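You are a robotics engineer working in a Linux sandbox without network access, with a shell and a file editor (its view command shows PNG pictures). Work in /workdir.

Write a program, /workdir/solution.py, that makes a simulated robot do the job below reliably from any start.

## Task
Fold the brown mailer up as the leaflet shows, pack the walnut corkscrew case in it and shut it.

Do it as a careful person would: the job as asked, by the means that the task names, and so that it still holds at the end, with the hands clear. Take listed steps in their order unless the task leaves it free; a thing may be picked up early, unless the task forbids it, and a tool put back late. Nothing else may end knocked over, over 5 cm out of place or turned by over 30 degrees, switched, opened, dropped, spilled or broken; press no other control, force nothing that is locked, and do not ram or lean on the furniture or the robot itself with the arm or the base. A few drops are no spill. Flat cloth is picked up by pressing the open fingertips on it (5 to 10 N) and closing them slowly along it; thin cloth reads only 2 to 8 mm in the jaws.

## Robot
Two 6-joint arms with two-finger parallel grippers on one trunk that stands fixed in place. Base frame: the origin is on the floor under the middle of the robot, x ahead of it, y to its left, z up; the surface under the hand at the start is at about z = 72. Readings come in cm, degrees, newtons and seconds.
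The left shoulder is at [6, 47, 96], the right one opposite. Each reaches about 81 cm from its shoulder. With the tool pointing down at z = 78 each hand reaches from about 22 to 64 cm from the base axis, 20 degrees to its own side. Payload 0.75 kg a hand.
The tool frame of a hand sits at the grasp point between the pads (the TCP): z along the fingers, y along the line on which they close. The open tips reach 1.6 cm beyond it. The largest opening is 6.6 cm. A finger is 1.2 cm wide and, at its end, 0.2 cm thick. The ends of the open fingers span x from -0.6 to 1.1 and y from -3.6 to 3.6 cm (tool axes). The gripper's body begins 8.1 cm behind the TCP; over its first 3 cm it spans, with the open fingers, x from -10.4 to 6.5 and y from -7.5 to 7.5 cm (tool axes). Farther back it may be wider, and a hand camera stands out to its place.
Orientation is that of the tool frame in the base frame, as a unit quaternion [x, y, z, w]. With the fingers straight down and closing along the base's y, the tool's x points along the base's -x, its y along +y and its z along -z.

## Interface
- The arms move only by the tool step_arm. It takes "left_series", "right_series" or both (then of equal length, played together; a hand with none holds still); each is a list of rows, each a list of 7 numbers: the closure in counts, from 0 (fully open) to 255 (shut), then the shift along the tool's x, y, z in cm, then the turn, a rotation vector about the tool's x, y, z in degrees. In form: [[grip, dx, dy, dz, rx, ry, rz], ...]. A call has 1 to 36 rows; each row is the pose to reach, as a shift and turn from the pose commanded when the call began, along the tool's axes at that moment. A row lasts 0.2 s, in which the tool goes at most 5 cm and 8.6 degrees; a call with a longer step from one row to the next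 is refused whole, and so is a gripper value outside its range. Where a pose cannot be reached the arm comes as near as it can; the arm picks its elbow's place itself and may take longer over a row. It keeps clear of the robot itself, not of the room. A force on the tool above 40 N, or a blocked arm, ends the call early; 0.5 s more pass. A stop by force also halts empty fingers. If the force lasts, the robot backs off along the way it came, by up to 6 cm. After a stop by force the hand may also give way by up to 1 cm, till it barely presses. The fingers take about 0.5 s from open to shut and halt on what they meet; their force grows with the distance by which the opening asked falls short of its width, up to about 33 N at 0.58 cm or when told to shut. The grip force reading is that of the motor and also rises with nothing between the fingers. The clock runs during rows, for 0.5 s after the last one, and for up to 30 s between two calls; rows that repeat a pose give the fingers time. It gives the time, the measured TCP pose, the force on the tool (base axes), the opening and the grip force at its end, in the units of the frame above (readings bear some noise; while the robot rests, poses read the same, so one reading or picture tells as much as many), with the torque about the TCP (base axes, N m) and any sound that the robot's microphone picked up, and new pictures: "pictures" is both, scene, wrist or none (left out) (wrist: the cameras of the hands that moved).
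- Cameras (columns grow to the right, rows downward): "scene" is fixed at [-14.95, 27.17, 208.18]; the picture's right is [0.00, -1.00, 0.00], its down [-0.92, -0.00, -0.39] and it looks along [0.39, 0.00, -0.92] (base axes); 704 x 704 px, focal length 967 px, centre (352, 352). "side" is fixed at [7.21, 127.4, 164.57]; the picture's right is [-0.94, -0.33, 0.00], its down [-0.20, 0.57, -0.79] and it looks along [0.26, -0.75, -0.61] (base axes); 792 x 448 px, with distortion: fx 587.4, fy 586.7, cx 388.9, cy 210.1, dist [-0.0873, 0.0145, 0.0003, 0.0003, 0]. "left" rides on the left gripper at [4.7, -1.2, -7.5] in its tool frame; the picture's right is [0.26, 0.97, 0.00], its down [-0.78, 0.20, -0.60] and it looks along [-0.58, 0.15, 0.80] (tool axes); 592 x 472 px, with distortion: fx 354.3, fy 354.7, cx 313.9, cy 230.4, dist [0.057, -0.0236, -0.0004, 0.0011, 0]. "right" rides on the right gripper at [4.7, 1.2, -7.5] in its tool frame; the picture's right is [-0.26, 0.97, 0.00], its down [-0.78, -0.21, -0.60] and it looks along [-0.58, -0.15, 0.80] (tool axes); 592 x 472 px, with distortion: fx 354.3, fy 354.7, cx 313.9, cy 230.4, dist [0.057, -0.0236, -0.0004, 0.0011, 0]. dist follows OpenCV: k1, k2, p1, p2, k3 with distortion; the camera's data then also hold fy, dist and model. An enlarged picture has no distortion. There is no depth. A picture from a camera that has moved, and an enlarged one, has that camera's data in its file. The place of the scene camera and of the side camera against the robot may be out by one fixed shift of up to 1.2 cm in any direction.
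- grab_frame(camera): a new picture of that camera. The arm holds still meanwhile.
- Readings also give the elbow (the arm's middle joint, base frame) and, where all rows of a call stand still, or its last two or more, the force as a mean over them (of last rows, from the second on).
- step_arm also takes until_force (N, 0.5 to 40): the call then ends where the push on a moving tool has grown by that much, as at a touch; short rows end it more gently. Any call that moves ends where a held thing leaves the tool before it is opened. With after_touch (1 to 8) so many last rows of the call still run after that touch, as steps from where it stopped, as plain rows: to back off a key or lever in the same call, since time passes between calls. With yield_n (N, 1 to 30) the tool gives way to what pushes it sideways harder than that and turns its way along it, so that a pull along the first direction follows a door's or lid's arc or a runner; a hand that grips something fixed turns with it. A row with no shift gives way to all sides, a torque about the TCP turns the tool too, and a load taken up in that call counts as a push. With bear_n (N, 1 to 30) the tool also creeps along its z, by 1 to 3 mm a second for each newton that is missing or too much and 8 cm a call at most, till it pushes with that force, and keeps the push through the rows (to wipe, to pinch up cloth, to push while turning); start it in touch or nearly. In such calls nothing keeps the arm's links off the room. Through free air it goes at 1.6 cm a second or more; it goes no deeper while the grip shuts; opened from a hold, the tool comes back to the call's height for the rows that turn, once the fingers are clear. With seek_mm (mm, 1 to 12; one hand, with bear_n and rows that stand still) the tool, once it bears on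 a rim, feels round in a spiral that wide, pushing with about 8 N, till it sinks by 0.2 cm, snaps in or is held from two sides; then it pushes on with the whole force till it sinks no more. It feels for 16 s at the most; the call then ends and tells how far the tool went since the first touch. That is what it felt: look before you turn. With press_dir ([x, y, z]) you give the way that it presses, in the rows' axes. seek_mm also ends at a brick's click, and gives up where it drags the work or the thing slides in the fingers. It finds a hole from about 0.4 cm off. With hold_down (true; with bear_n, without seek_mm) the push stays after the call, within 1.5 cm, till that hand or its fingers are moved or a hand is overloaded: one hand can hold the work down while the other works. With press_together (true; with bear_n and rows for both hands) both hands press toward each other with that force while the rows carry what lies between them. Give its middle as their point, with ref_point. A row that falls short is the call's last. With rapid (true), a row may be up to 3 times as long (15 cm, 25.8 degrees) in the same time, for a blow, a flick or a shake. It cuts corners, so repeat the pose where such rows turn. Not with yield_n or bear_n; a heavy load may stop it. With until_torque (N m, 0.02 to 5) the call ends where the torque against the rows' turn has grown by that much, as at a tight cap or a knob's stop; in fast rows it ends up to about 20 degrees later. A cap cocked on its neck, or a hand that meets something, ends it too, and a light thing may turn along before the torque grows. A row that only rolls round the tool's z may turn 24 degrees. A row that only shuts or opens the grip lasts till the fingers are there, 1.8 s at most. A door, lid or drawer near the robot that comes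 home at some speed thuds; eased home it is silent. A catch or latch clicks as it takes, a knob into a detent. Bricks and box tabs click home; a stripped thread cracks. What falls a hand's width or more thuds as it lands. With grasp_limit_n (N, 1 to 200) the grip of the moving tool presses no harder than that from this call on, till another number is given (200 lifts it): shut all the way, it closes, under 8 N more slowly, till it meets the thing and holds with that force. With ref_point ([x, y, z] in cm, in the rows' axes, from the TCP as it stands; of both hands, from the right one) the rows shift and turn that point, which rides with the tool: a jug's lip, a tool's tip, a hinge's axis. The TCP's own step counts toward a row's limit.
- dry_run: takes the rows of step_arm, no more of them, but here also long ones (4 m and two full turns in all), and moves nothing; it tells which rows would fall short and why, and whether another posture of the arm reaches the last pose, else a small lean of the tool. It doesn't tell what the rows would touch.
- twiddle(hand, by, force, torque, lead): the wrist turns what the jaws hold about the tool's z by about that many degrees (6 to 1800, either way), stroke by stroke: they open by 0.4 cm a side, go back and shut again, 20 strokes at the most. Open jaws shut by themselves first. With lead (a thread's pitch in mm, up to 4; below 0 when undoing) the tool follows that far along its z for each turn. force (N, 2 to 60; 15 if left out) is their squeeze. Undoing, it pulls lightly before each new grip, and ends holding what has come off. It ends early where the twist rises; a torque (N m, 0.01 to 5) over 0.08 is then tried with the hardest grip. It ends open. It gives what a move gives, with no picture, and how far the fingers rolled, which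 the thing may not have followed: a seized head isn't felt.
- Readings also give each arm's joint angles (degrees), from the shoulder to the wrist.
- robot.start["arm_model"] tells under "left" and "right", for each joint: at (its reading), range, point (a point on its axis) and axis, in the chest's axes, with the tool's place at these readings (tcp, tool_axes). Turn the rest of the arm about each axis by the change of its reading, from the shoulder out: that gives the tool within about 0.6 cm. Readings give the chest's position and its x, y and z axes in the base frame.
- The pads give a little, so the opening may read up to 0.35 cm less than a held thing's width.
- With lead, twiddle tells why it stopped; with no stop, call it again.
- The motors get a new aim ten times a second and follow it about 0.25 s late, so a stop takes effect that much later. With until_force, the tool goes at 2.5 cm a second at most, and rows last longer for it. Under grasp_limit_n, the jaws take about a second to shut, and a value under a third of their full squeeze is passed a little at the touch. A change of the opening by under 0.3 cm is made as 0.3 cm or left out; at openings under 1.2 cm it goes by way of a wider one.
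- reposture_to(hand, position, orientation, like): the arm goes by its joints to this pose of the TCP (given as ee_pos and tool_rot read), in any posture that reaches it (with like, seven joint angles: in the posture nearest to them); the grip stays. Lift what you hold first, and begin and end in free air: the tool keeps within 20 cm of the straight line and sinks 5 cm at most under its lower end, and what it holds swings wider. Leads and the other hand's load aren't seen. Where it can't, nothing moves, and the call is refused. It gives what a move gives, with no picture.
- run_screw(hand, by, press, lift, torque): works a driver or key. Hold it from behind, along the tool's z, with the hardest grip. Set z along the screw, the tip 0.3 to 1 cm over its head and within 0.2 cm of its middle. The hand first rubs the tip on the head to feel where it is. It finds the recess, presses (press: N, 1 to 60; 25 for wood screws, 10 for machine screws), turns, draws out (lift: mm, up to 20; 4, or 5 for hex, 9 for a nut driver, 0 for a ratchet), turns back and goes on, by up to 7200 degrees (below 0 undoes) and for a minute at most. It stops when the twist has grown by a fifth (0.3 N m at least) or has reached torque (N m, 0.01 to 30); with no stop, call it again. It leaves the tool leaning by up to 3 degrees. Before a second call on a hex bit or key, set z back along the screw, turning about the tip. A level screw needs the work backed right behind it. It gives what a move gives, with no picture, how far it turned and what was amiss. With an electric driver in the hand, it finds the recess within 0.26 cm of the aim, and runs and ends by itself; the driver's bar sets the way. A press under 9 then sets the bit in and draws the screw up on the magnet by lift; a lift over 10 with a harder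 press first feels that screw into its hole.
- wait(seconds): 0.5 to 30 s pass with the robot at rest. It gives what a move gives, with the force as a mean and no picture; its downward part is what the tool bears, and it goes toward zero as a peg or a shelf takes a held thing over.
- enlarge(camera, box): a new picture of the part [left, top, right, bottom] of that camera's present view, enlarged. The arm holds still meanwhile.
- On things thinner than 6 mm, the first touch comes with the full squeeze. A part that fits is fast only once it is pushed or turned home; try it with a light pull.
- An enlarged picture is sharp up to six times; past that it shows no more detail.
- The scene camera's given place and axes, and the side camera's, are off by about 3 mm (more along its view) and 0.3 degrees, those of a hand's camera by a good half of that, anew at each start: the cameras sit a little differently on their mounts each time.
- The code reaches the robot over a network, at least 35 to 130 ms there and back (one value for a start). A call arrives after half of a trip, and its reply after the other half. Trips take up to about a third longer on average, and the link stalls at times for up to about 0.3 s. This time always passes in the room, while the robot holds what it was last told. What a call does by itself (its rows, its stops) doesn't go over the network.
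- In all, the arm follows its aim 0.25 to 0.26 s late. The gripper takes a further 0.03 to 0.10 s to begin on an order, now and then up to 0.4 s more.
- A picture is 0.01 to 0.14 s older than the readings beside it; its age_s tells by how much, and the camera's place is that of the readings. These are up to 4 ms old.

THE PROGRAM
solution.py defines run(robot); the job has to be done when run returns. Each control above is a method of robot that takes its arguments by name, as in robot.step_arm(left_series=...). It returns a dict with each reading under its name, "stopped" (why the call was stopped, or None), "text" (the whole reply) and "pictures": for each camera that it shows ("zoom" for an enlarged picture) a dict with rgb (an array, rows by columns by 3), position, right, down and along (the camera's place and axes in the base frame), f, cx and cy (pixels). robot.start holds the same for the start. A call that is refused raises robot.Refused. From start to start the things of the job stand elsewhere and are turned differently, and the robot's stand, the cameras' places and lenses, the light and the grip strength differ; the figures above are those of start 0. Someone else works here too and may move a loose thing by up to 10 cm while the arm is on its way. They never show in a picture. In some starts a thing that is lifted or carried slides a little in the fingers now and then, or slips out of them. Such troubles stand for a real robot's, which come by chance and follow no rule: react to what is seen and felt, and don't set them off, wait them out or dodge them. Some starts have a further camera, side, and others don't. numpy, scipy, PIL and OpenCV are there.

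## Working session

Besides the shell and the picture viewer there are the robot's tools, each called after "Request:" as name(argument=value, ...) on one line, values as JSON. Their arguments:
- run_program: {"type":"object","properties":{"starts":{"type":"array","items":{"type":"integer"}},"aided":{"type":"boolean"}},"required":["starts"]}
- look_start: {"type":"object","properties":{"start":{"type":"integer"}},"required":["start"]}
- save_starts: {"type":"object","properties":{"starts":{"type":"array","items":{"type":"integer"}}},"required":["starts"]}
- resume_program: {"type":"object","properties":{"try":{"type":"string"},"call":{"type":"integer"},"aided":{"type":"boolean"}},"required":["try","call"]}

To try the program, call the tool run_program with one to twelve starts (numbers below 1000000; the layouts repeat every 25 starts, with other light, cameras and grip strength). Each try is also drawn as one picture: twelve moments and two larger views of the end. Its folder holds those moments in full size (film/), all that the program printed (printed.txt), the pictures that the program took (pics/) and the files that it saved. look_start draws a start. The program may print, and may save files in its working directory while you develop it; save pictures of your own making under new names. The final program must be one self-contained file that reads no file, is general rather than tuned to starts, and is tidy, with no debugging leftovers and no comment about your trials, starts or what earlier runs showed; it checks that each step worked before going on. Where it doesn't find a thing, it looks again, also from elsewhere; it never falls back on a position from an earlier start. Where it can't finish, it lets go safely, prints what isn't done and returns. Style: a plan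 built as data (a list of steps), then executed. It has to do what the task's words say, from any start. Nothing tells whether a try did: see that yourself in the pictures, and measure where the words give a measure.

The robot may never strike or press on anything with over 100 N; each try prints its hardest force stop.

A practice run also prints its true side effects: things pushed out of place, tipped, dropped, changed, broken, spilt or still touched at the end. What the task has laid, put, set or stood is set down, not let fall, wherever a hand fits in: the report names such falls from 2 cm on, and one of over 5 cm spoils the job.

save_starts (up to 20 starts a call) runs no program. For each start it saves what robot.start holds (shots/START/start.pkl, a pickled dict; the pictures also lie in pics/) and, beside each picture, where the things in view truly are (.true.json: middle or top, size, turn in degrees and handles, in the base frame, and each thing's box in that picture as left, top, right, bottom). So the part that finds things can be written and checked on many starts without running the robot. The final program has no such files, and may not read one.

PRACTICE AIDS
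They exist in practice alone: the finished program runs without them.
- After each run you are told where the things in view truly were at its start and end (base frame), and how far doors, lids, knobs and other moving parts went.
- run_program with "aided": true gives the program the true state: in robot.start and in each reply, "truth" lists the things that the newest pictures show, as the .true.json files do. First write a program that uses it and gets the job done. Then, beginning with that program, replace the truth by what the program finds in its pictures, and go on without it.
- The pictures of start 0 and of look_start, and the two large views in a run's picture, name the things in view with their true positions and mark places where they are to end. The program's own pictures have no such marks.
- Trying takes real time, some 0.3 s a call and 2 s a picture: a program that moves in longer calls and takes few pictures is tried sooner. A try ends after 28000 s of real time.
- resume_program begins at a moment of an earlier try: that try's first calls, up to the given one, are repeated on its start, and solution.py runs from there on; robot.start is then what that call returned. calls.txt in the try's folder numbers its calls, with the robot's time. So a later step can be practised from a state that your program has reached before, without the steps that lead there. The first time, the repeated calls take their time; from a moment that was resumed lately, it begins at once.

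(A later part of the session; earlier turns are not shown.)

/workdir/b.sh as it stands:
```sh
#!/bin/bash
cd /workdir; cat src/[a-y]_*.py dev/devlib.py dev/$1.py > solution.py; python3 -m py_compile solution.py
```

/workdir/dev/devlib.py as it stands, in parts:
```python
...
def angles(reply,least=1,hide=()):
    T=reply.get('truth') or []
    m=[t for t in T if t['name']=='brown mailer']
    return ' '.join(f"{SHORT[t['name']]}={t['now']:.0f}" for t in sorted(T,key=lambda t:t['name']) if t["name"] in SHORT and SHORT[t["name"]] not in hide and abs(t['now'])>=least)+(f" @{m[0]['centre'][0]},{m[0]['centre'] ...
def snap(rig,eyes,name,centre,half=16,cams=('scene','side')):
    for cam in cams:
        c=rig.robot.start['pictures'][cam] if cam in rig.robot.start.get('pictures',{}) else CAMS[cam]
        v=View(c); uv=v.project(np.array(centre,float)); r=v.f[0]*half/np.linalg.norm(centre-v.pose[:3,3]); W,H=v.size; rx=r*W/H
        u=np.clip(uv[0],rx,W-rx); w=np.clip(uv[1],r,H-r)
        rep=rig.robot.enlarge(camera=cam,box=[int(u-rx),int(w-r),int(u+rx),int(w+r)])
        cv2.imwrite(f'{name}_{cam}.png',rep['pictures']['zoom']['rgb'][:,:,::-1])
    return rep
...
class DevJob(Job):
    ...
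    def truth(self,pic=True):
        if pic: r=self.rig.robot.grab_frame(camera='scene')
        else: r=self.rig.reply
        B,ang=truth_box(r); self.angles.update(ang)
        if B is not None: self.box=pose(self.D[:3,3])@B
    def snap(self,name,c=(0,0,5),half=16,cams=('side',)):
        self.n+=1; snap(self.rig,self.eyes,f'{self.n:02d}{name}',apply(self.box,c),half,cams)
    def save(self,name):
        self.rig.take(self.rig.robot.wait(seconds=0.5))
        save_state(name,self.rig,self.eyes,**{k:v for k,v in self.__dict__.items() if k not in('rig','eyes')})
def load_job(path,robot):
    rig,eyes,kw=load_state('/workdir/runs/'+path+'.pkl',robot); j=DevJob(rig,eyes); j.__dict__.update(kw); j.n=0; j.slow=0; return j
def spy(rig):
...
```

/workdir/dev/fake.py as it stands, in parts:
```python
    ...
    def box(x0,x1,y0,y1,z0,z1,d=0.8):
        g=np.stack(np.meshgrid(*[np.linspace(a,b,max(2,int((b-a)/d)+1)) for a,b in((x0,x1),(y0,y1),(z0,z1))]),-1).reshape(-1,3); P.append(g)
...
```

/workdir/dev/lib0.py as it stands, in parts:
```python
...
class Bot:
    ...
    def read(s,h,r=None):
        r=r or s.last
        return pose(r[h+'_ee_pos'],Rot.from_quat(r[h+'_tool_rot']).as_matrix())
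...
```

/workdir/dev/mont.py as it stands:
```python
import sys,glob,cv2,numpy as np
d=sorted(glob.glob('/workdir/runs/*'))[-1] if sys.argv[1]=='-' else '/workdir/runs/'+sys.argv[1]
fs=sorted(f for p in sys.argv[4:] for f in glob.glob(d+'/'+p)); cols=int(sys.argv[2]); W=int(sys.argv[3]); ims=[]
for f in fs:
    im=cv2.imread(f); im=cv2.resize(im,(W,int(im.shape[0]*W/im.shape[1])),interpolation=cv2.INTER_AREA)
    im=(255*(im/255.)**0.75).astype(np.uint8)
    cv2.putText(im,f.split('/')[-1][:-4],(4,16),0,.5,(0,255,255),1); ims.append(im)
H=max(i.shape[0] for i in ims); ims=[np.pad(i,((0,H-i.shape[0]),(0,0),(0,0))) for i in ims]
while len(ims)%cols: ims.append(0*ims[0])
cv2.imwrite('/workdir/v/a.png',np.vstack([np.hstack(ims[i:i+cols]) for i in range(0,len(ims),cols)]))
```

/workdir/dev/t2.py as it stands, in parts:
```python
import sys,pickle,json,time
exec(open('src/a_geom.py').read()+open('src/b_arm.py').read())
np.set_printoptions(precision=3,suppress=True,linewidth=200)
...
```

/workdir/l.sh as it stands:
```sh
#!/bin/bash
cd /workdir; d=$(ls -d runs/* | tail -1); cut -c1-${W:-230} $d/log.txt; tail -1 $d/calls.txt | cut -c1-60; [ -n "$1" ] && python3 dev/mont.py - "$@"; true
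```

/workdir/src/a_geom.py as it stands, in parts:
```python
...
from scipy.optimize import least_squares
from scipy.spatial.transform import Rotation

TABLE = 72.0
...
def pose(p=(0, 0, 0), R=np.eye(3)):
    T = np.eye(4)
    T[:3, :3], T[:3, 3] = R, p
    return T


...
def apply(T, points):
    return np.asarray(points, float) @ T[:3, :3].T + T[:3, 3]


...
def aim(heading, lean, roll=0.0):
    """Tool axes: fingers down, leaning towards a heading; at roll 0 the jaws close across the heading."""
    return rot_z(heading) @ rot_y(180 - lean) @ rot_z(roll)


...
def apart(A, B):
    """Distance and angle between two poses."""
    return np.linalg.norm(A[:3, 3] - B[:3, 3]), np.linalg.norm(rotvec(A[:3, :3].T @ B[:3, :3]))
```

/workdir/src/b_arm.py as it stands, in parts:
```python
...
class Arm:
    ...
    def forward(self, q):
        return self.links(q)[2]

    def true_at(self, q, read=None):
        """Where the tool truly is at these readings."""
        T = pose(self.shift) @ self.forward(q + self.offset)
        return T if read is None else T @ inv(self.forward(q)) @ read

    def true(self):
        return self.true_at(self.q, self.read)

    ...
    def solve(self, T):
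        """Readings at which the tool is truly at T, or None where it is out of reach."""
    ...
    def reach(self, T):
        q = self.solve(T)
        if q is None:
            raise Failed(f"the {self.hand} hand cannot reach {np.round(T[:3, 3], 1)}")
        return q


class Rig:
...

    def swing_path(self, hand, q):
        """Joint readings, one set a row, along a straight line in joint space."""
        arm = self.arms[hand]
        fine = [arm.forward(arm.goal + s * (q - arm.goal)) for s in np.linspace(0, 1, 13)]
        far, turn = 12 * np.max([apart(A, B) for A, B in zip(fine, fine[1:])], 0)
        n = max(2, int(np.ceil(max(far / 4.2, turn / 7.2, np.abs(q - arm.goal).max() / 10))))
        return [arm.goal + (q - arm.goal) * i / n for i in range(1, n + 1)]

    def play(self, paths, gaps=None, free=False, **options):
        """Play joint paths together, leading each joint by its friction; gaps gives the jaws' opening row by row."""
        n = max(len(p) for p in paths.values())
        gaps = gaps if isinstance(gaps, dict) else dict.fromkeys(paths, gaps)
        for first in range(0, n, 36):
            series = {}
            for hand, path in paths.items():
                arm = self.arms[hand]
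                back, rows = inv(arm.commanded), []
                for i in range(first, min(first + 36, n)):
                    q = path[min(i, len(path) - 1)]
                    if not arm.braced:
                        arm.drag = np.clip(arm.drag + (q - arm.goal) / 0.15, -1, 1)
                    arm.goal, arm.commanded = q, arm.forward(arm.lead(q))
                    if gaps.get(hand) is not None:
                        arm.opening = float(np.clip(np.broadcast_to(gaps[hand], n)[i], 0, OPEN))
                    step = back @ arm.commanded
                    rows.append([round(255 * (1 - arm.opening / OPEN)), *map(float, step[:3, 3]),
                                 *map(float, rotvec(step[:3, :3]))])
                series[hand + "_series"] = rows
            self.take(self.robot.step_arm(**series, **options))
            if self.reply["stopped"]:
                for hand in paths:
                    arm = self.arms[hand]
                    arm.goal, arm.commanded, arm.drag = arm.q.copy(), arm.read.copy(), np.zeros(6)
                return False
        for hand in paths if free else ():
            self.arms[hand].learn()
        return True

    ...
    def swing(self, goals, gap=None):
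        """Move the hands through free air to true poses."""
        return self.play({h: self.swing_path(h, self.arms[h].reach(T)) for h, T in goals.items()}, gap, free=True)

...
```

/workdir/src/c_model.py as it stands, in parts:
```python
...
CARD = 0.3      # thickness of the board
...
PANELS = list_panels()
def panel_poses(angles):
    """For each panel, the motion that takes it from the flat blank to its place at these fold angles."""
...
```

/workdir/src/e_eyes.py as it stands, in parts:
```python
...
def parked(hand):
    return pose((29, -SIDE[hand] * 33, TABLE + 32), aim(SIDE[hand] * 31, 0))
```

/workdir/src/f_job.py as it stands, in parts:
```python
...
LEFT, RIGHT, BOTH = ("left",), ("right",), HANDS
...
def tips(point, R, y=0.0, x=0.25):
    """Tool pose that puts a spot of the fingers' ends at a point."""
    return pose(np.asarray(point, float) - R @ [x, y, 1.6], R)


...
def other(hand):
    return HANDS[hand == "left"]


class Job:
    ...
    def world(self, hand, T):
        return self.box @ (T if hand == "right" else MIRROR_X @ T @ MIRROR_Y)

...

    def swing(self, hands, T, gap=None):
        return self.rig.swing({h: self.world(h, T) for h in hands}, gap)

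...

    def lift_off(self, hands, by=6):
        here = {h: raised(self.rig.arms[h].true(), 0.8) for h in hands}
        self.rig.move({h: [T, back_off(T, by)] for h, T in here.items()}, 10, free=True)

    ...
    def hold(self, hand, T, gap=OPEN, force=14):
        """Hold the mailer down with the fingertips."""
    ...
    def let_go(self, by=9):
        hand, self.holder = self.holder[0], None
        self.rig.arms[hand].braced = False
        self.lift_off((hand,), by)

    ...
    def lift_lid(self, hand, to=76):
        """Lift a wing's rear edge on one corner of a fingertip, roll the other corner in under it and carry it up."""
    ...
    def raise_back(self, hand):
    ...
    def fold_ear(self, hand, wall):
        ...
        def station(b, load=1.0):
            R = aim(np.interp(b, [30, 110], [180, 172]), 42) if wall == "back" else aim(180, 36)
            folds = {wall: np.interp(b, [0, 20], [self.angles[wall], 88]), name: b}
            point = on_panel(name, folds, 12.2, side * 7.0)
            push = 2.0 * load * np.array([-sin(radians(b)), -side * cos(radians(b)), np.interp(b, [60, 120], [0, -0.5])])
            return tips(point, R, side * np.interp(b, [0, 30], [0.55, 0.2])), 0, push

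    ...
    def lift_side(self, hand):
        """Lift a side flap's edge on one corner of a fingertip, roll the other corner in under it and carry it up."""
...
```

```bash
cd /workdir; sed -i 's/^from scipy.spatial.transform import Rotation/from scipy.spatial import cKDTree\nfrom scipy.spatial.transform import Rotation/' src/a_geom.py
cat > src/c_room.py <<'E'
# ---------------------------------------------------------------- ways through free air

def block(low, high, step=1.3):
    """Points on the faces of a box."""
    grid = np.stack(np.meshgrid(*[np.linspace(a, b, max(2, int((b - a) / step) + 2)) for a, b in zip(low, high)]), -1)
    grid = grid.reshape(-1, 3)
    return grid[((grid == low) | (grid == high)).any(1)]


def sheet(outline, step=0.7):
    """Points all over a panel."""
    corners = np.float32(outline)
    grid = np.stack(np.meshgrid(*[np.arange(a, b, step) for a, b in zip(corners.min(0), corners.max(0))]), -1).reshape(-1, 2)
    inner = [p for p in grid if cv2.pointPolygonTest(corners, tuple(map(float, p)), False) > 0]
    rim = [a + (b - a) * s for a, b in zip(corners, np.roll(corners, -1, 0))
           for s in np.arange(0, 1, step / np.linalg.norm(b - a))]
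    return np.c_[np.array(inner + rim), np.full(len(inner + rim), CARD / 2)]


SHEETS = {name: sheet(panel[3]) for name, panel in PANELS.items()}
GRIPPER = np.vstack([block((-3, -7.5, -11), (3.5, 7.5, -8.1)), block((-4, -4, -24), (4, 4, -11), 2.5),
                     block((-11.5, -2.8, -14), (-3, 2.8, -8.5), 1.8), block((3, -3, -10), (6.5, 3, -6.5), 1.8)])
FINGER = np.array([(0.25 + x * min(0.55 + 0.26 * d, 2.5), y * min(0.2 + 0.36 * d, 2.8), 1.6 - d)
                   for d in np.arange(0, 9.7, 0.8) for x in (-1, 0, 1) for y in (0, 1)])


def hand_points(gap):
    finger = FINGER + (0, gap / 2, 0)
    return np.vstack([GRIPPER, finger, finger * (1, -1, 1)])


def card_points(angles):
    poses = panel_poses(angles)
    return np.vstack([apply(poses[name], points) for name, points in SHEETS.items()])


def find_route(arm, goal, gap, obstacles, room=2.0):
    """Joint readings of the corners of a short way to a goal that keeps the hand clear of obstacles, table and trunk."""
    shape, tree = hand_points(gap), cKDTree(obstacles)

    def clearance(q):
        P = apply(arm.true_at(q), shape)
        trunk = np.hypot(np.maximum(P[:, 0] - 16.5, 0), np.maximum(P[:, 2] - 89.5, 0))
        return min(tree.query(P, distance_upper_bound=room)[0].min(), P[:, 2].min() - TABLE, trunk.min(), room)

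    def length(a, b):
        far, turn = apart(places[a], places[b])
        return far + 0.3 * max(turn, 0.7 * np.abs(nodes[a] - nodes[b]).max())

    def margin(a, b):
        if (a, b) not in margins:
            steps = np.linspace(0, 1, int(length(a, b) / 1.3) + 3)[1:-1 if b == 1 else None]
            margins[a, b] = 0.0
            for s in steps:
                wanted = min(room, (ends[0] + 0.15 * s * length(a, b)) if a == 0 else room,
                             (ends[1] + 0.15 * (1 - s) * length(a, b)) if b == 1 else room)
                margins[a, b] = min(margins[a, b], clearance(nodes[a] + s * (nodes[b] - nodes[a])) - wanted)
        return margins[a, b]

    nodes, margins = [arm.goal, goal], {}
    ends, places = [clearance(q) - 0.1 for q in nodes], [arm.true_at(q) for q in nodes]
    if margin(0, 1) == 0:
        return [goal]
    groups = [[], [], []]
    for group, T in zip(groups, (places[0], arm.true_at((arm.goal + goal) / 2), places[1])):
        for shift in [(x, -arm.side * y, z) for x in (0, -5, 5) for y in (0, 6, 14) for z in (0, 5, 11, 18)]:
            q = arm.solve(pose(shift) @ T)
            if q is not None and q[4] > 10 and clearance(q) == room:
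                group.append(len(nodes))
                nodes.append(q)
                places.append(pose(shift) @ T)
    routes = [(0, k, 1) for k in range(2, len(nodes))] + [(0, a, b, 1) for a in groups[0] for b in groups[2]] + [(0, 1)]
    routes.sort(key=lambda r: sum(length(a, b) + 2 for a, b in zip(r, r[1:])))
    best, least = (0, 1), margin(0, 1)
    for route in routes:
        legs = sorted(zip(route, route[1:]), key=lambda leg: (leg not in margins, min(leg)))
        if all(margin(*leg) > least for leg in legs):
            best, least = route, min(margin(*leg) for leg in legs)
        if least == 0 or len(margins) > 250:
            break
    return [nodes[k] for k in best[1:]]


E
python3 - <<'E'
s=open('src/b_arm.py').read()
a=s.index('    def swing_path('); b=s.index('    def play(')
s=s[:a]+'''    def swing_path(self, hand, corners):
        """Joint readings, one set a row, along straight lines in joint space."""
        arm = self.arms[hand]
        path = [arm.goal]
        for q in corners:
            start = path[-1]
            fine = [arm.forward(start + s * (q - start)) for s in np.linspace(0, 1, 13)]
            far, turn = 12 * np.max([apart(A, B) for A, B in zip(fine, fine[1:])], 0)
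            n = max(2, int(np.ceil(max(far / 4.2, turn / 7.2, np.abs(q - start).max() / 10))))
            path += [start + (q - start) * i / n for i in range(1, n + 1)]
        return path[1:]

'''+s[b:]
s=s.replace("self.swing_path(h, self.arms[h].reach(T))","self.swing_path(h, [self.arms[h].reach(T)])")
open('src/b_arm.py','w').write(s)
s=open('src/f_job.py').read()
a=s.index('    def swing('); b=s.index('    def lift_off(')
s=s[:a]+'''    def travel(self, hand, T, gap=None):
        """Go through free air to a pose in the base frame, round the mailer and the other hand."""
        arm, rest = self.rig.arms[hand], self.rig.arms[other(hand)]
        obstacles = np.vstack([apply(self.box, card_points(self.angles)), apply(rest.true(), hand_points(rest.gap))])
        corners = find_route(arm, arm.reach(T), max(arm.opening, gap or 0), obstacles)
        return self.rig.play({hand: self.rig.swing_path(hand, corners)}, gap, free=True)

    def swing(self, hands, T, gap=None):
        for hand in hands:
            self.travel(hand, self.world(hand, T), gap)

    def park(self, hands):
        for hand in hands:
            self.travel(hand, parked(hand))

'''+s[b:]
s=s.replace("[180, 172]), 42)","[180, 162]), 42)")
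open('src/f_job.py','w').write(s)
E
cat > dev/e21.py <<'E'


ASIDE=pose((24,-1,16),aim(180,25,0))
def run(robot):
    j=load_job('037_start2/s3',robot); rig=j.rig; spy(rig); j.truth(); j.angles['front']=88
    j.park(RIGHT)
    j.lift_lid('left'); j.let_go()
    for hand in ('left','right'):
        j.swing((hand,),ASIDE); j.truth()
        j.hold(other(hand), tips((3.5, 1.5, CARD), aim(90, 12, 180), x=-0.3))
        j.fold_ear(hand,'front')
        j.let_go()
    j.swing(LEFT,ASIDE); j.truth()
    j.raise_back('left'); j.let_go()
    for hand in ('left','right'):
        j.swing((hand,),ASIDE); j.truth()
        j.hold(other(hand), tips((2.7, -0.8, CARD), aim(90, 12, 180), x=-0.3))
        j.fold_ear(hand,'back')
        j.let_go()
    j.swing(LEFT,pose((22,-6,12),aim(180,5,90)),3); j.swing(RIGHT,pose((12,-4,14),aim(160,25,180)),0); j.truth()
    j.save('s6')
    j.hold('right', tips((2.5,-0.6,CARD),aim(160,25,180),x=-0.3),0)
    j.slow=4; j.hide=('rfe','rbe')
    j.lift_side('left'); j.truth(); j.snap('side',half=14); j.save('s7')
E
./b.sh e21; time python3 dev/fake.py | tail -n +7
```

```text
held    r[ 61  56  66  -9  54 -117] plat=4.4 card=2.6 fing=1.5(front)
over    l[ 44  33 119  87  26 -133] hh=2.5 low=4.9 plat=3.7 HH=2.5 card=5.3 fing=1.1(left front ear) Hcard=3.0
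off     l[ 34  16 129  69  31 -121] hh=3.3 low=5.0 HH=3.0 card=5.8 fing=1.9(front) Hcard=3.0
held    l[ 57  46  88 -16  46 -116] plat=5.7 card=2.9 fing=0.2(left front ear)
over    r[ 49  39 103  70  26 -105] hh=2.4 low=4.9 q5=24.4 HH=2.5 card=5.3 fing=0.2(right front ear) Hcard=1.4(left front ear)
off     r[ 41  25 113  62  32 -102] hh=3.4 low=5.0 HH=3.0 card=5.8 fing=1.9(front) Hcard=1.4(left front ear)
held    r[ 40 38 109 48 27 85] low=3.8 plat=5.9 card=3.7 fing=0.1(left front ear)
over    l[ 58 27 98 20 58 -50] low=3.8 plat=5.8 card=2.4(tuck) fing=0.1(lid) Hcard=1.6(right wing)
off     l[ 45 29 66  7 82 -50] low=3.8 card=5.9 fing=0.6(tuck) Hcard=1.6(right wing)
held    r[ 63  55  68  -9  53 -114] low=4.6 plat=4.5 card=2.3(lid) fing=0.1(right front ear)
over    l[ 42  34 120 125  24 -156] hh=3.0 low=3.7 plat=4.1 q5=23.8 HH=2.4 card=0.3(tuck) fing=0.4(left front ear) Hcard=1.0(right front ear)
off     l[ 31  18 132  95  30 -140] hh=3.6 low=4.0 plat=4.7 q5=24.2 HH=2.8 card=0.5(tuck) fing=0.4(left front ear) Hcard=1.0(right front ear)
held    l[ 60  45  89 -16  46 -113] plat=4.1 card=2.3(lid) fing=0.1(left front ear)
over    r[ 47  41 104 102  18 -122] hh=2.9 low=3.7 plat=3.9 q5=18.1 HH=2.4 card=0.3(tuck) fing=0.4(right front ear) Hcard=1.0(left front ear)
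off     r[ 38  26 117  84  27 -117] hh=3.6 low=4.0 plat=4.3 q5=18.4 HH=2.8 card=0.5(tuck) fing=0.4(right front ear) Hcard=1.0(left front ear)
held    r[ 57 47 89 20 24 147] low=3.5 plat=3.7 q5=22.9 card=0.5(lid) fing=0.1(left front ear)
lifted  l[ 45 25 121  5 29 50] low=3.5 q5=23.4 card=4.5 fing=1.9(left top) Hcard=0.5(lid)
rolled  l[ 33 36 106 30 59  5] low=3.6 q5=23.4 card=1.2(left wing) fing=2.0(left top) Hcard=0.5(lid)
past    l[ 35 32 104 28 64 10] low=3.6 q5=23.5 card=2.1(left wing) fing=2.2(left top) Hcard=0.5(lid)
up      l[ 59 26 102 -10 45 57] hh=3.2 low=3.5 q5=23.8 HH=2.5 card=1.9(tuck) fing=3.4 Hcard=0.5(lid)
off     l[ 51 10 123 -10 39 53] hh=4.7 low=3.5 q5=24.1 card=3.2 fing=1.2(left inner) Hcard=0.5(lid)
real	0m8.255s
user	0m8.308s
sys	0m0.068s
```

```bash
cd /workdir; sed -i 's/tips((3.5, 1.5, CARD), aim(90, 12, 180), x=-0.3))/tips((3.4, 1.5, CARD), aim(90, 12, 180), x=-0.3),4)/; s/tips((2.7, -0.8, CARD), aim(90, 12, 180), x=-0.3))/tips((2.9, -0.8, CARD), aim(90, 12, 180), x=-0.3),4)/; s/(2.5,-0.6,CARD)/(2.5,-1.2,CARD)/' dev/e21.py; ./b.sh e21; python3 dev/fake.py | grep held
```

```text
held    r[ 63  56  67 -11  53 -113] low=5.9 plat=4.8 card=2.1(front) fing=1.2(front)
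held    r[ 61  56  66  -9  54 -117] plat=4.4 card=2.6 fing=1.5(front)
held    l[ 57  46  88 -16  46 -116] plat=5.7 card=2.9 fing=0.8(left front ear)
held    r[ 40 38 109 48 27 85] low=3.8 plat=5.9 card=3.7 fing=1.2(left front ear)
held    r[ 63  55  69  -9  53 -114] low=4.6 plat=4.5 card=2.0(tuck) fing=0.4(right front ear)
held    l[ 60  45  90 -16  46 -113] plat=4.1 card=2.1(tuck) fing=0.6(left front ear)
held    r[ 57 47 90 19 24 148] low=3.5 plat=3.7 q5=22.2 card=1.1(lid) fing=0.1(front)
```

Request:
resume_program(try="037_start2", call=73, aided=true)

```text
start 2: the program ran to its end; ended at 378 s after 97 calls; force stops 0; side effects: mailer is still touched; picture: runs/046_start2/film.png
truly, at the start (base frame, cm): brown mailer middle [29.2, 1.5, 72.1], turned -78.0 degrees; walnut corkscrew case middle [58.2, -10.7, 73.4], turned 57.0 degrees; brown mailer inside top [29.6, 1.6, 72.3], turned -78.0 degrees; brown mailer right inner wall middle [32.7, -14.8, 72.1], turned to 0.0 degrees (shut 90.0, open 0.0); brown mailer right wall top middle [32.1, -12.2, 72.1], turned to 0.0 degrees (shut 90.0, open 0.0); brown mailer left lid wing middle [42.0, 13.9, 72.1], turned to 0.0 degrees (shut 90.0, open 0.0); brown mailer left back ear middle [34.2, 13.5, 72.1], turned to 0.0 degrees (shut 90.0, open 0.0); brown mailer right outer wall middle [31.6, -9.5, 72.1], turned to -0.0 degrees (shut 90.0, open 0.0); brown mailer right back ear middle [38.7, -7.4, 72.1], turned to 0.0 degrees (shut 90.0, open 0.0); brown mailer lid middle [43.8, 4.6, 72.1], turned to -0.0 degrees (shut 90.0, open 0.0); brown mailer back wall middle [36.6, 3.1, 72.1], turned to -0.0 degrees (shut 90.0, open 0.0); brown mailer tuck flap middle [50.7, 6.1, 72.1],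 turned to 0.0 degrees (shut 90.0, open 0.0); brown mailer left outer wall middle [26.9, 12.5, 72.1], turned to -0.0 degrees (shut 90.0, open 0.0); brown mailer right front ear middle [24.2, -10.5, 72.1], turned to -0.0 degrees (shut 90.0, open 0.0); brown mailer right lid wing middle [45.9, -4.5, 72.1], turned to 0.0 degrees (shut 90.0, open 0.0); brown mailer left wall top middle [26.3, 15.2, 72.1], turned to -0.0 degrees (shut 90.0, open 0.0)
truly, at the end (base frame, cm): brown mailer middle [34.2, 3.6, 72.1], turned -86.0 degrees; walnut corkscrew case middle [58.2, -10.7, 73.4], turned 57.0 degrees; brown mailer inside top [34.5, 3.7, 72.3], turned -86.0 degrees; brown mailer front wall middle [28.7, 3.3, 74.5], turned to 83.3 degrees (shut 90.0, open 0.0); brown mailer right front ear middle [31.4, -5.4, 74.7], turned to 79.6 degrees (shut 90.0, open 0.0); brown mailer right back ear middle [38.4, -5.3, 74.9], turned to 72.7 degrees (shut 90.0, open 0.0); brown mailer back wall middle [39.9, 4.0, 74.5], turned to 75.6 degrees (shut 90.0, open 0.0); brown mailer right outer wall middle [34.8, -7.6, 72.2], turned to 0.3 degrees (shut 90.0, open 0.0); brown mailer right wall top middle [35.0, -10.3, 72.2], turned to -0.4 degrees (shut 90.0, open 0.0); brown mailer lid middle [41.6, 4.1, 81.7], turned to 0.9 degrees (shut 90.0, open 0.0); brown mailer left front ear middle [30.3, 12.4, 74.7], turned to 78.0 degrees (shut 90.0, open 0.0); brown mailer left inner wall middle [33.1, 20.2, 72.2], turned to 0.3 degrees (shut 90.0, open 0.0); brown mailer right lid wing middle [42.2, -5.3, 81.8], turned to 0.2 degrees (shut 90.0, open 0.0); brown mailer left lid wing middle [41.1, 13.5, 81.8], turned to 1.3 degrees (shut 90.0, open 0.0); brown mailer left wall top middle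 [33.3, 17.6, 72.2], turned to 0.1 degrees (shut 90.0, open 0.0); brown mailer right inner wall middle [35.2, -13.0, 72.2], turned to 0.4 degrees (shut 90.0, open 0.0)
truly, parts that move: brown mailer right inner wall turns from 90 (shut) to 0 (open) degrees: 0 at the start, 0 to 0.6 on the way, 0.4 at the end; brown mailer right wall top turns from 90 (shut) to 0 (open) degrees: 0 at the start, -0.6 to 0.4 on the way, -0.4 at the end; brown mailer left lid wing turns from 90 (shut) to 0 (open) degrees: 0 at the start, 0 to 8.4 on the way, 1.3 at the end; brown mailer left back ear turns from 90 (shut) to 0 (open) degrees: 0 at the start, -1 to 122.5 on the way, 71.4 at the end; brown mailer right outer wall turns from 90 (shut) to 0 (open) degrees: -0 at the start, -0.1 to 0.9 on the way, 0.3 at the end; brown mailer right back ear turns from 90 (shut) to 0 (open) degrees: 0 at the start, -5.7 to 124.4 on the way, 72.7 at the end; brown mailer lid turns from 90 (shut) to 0 (open) degrees: -0 at the start, -0.9 to 14.8 on the way, 0.9 at the end; brown mailer back wall turns from 90 (shut) to 0 (open) degrees: -0 at the start, -0 to 138.5 on the way, 75.6 at the end
```

```bash
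cd /workdir; ./l.sh 1 700 '*side.png'
```

```text
149s held R miss(-0.0 -0.2 -0.1) g6.6 F16 F=88 lfe=-16 rfe=-16 @34.7,4.0 -86 t0  
158s lifted L miss(-0.1 -0.3 -0.0) g6.6 F26 H(-0.0 -0.3 -0.1) F19 B=5 F=88 lfe=-16 lw=2 lid=5 rfe=-16 @34.7,4.0 -86 t0  
161s rolled L miss(-0.1 -0.3 0.1) g6.6 F20 H(-0.0 -0.3 -0.1) F19 B=8 F=88 lfe=-16 lw=3 lid=7 rfe=-16 @34.7,4.0 -86 t0  
164s past L miss(-0.1 -0.4 0.1) g6.6 F18 H(-0.0 -0.3 -0.1) F16 B=29 F=88 lfe=-16 lw=8 lid=13 rfe=-16 @34.7,4.0 -86 t0  
168s up L miss(0.2 -0.2 0.0) g6.6 F15 H(-0.0 -0.3 -0.1) F17 B=76 F=88 lw=8 lid=10 rfe=-16 @34.7,4.0 -86 t0  
175s off H(-0.0 -0.3 -0.1) F15 B=38 F=88 lfe=-16 rfe=-16 @34.7,4.0 -86 t0  
184s held R miss(-0.1 -0.2 -0.1) g4.0 F15 B=38 F=88 lfe=-16 rfe=-16 @34.6,3.8 -86 t0  
191s over L miss(0.1 -0.5 -0.1) g0.0 F10 H(0.0 -0.3 -0.1) F17 B=38 F=83 lfe=132 rfe=-16 @34.5,3.7 -86 t0  
200s off H(0.0 -0.3 -0.1) F17 B=38 F=83 lfe=78 rfe=-16 @34.5,3.7 -86 t0  
214s held L miss(-0.1 -0.1 -0.1) g4.0 F16 B=38 F=83 lfe=78 rfe=-16 @34.5,3.6 -87 t0  
220s over R miss(-0.2 -0.5 -0.0) g0.0 F10 H(-0.1 -0.1 -0.1) F19 B=38 F=83 lfe=78 rfe=136 @34.5,3.6 -86 t0  
230s off H(-0.1 -0.1 -0.1) F17 B=38 F=83 lfe=78 rfe=80 @34.5,3.6 -86 t0  
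245s held R miss(0.2 -0.1 -0.2) g6.6 F19 B=37 F=83 lfe=78 rfe=80 @34.4,3.7 -86 t0  
255s over L miss(-0.1 -0.0 -0.1) g4.1 F6 H(0.2 -0.1 -0.2) F18 B=137 F=83 lfe=78 lid=15 rfe=80 @34.4,3.7 -86 t0  
266s off H(0.2 -0.1 -0.2) F16 B=80 F=83 lfe=78 rfe=80 @34.4,3.7 -86 t0  
284s held R miss(0.1 0.0 -0.1) g4.0 F14 B=80 F=83 lfe=78 rfe=80 @34.3,3.7 -86 t0  
290s over L miss(-0.1 0.1 -0.1) g0.0 F10 H(0.2 0.0 -0.1) F16 B=76 F=83 lbe=121 lfe=78 rfe=80 @34.3,3.7 -86 t0  
300s off H(0.2 0.0 -0.1) F16 B=76 F=83 lbe=72 lfe=78 rfe=80 @34.3,3.7 -86 t0  
313s held L miss(-0.1 0.1 -0.1) g4.0 F17 B=76 F=83 lbe=72 lfe=78 rfe=80 @34.2,3.6 -87 t0  
319s over R miss(0.2 0.2 -0.0) g0.0 F12 H(-0.1 0.1 -0.1) F18 B=76 F=83 lbe=72 lfe=78 rbe=122 rfe=80 @34.2,3.6 -87 t0  
330s off H(-0.1 0.0 -0.1) F19 B=76 F=83 lbe=72 lfe=78 rbe=73 rfe=80 @34.2,3.7 -86 t0  
saved s6 t 344.6
349s held R miss(0.4 -0.1 -0.1) g0.0 F16 B=76 F=83 lbe=71 lfe=78 rbe=73 rfe=80 @34.2,3.7 -86 t0  
355s k0 L miss(0.3 0.0 0.1) g3.1 F15 H(0.4 -0.1 -0.1) F23 B=76 F=83 lbe=71 lfe=78 @34.2,3.6 -86 t0  
356s k4 L miss(0.4 0.0 0.0) g3.2 F13 H(0.4 -0.1 -0.1) F23 B=76 F=83 lbe=71 lfe=78 @34.2,3.6 -86 t0  
357s k8 L miss(0.4 0.0 -0.1) g3.2 F12 H(0.4 -0.1 -0.1) F23 B=76 F=83 lbe=71 lfe=78 @34.2,3.6 -86 t0  
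358s lifted L miss(1.4 -0.0 0.4) g3.0 F9 H(0.4 -0.1 -0.1) F23 B=76 F=83 lbe=71 lfe=78 @34.2,3.6 -86 t0  
361s rolled L miss(1.7 -0.2 0.3) g3.0 F10 H(0.4 -0.1 -0.1) F20 B=76 F=83 lbe=71 lfe=78 @34.2,3.6 -86 t0  
363s k0 L miss(1.1 -0.1 0.2) g3.0 F8 H(0.4 -0.1 -0.1) F17 B=76 F=83 lbe=71 lfe=78 @34.2,3.6 -86 t0  
364s k4 L miss(1.0 -0.1 0.2) g3.0 F8 H(0.4 -0.1 -0.1) F17 B=76 F=83 lbe=71 lfe=78 @34.2,3.6 -86 t0  
364s past L miss(1.0 -0.1 0.2) g3.0 F8 H(0.4 -0.1 -0.1) F17 B=76 F=83 lbe=71 lfe=78 @34.2,3.6 -86 t0  
367s k0 L miss(0.6 -0.2 0.2) g3.0 F10 H(0.4 -0.1 -0.1) F17 B=76 F=83 lbe=71 lfe=78 @34.2,3.6 -86 t0  
368s k4 L miss(0.5 -0.2 0.1) g3.0 F11 H(0.4 -0.1 -0.1) F17 B=76 F=83 lbe=71 lfe=78 @34.2,3.6 -86 t0  
368s up L miss(0.5 -0.2 0.1) g3.0 F11 H(0.4 -0.1 -0.1) F17 B=76 F=83 lbe=71 lfe=78 @34.2,3.6 -86 t0  
376s off H(0.4 -0.2 -0.1) F17 B=76 F=83 lfe=78 @34.2,3.6 -86 t0  
saved s7 t 377.5
170 377.5 s wait
```

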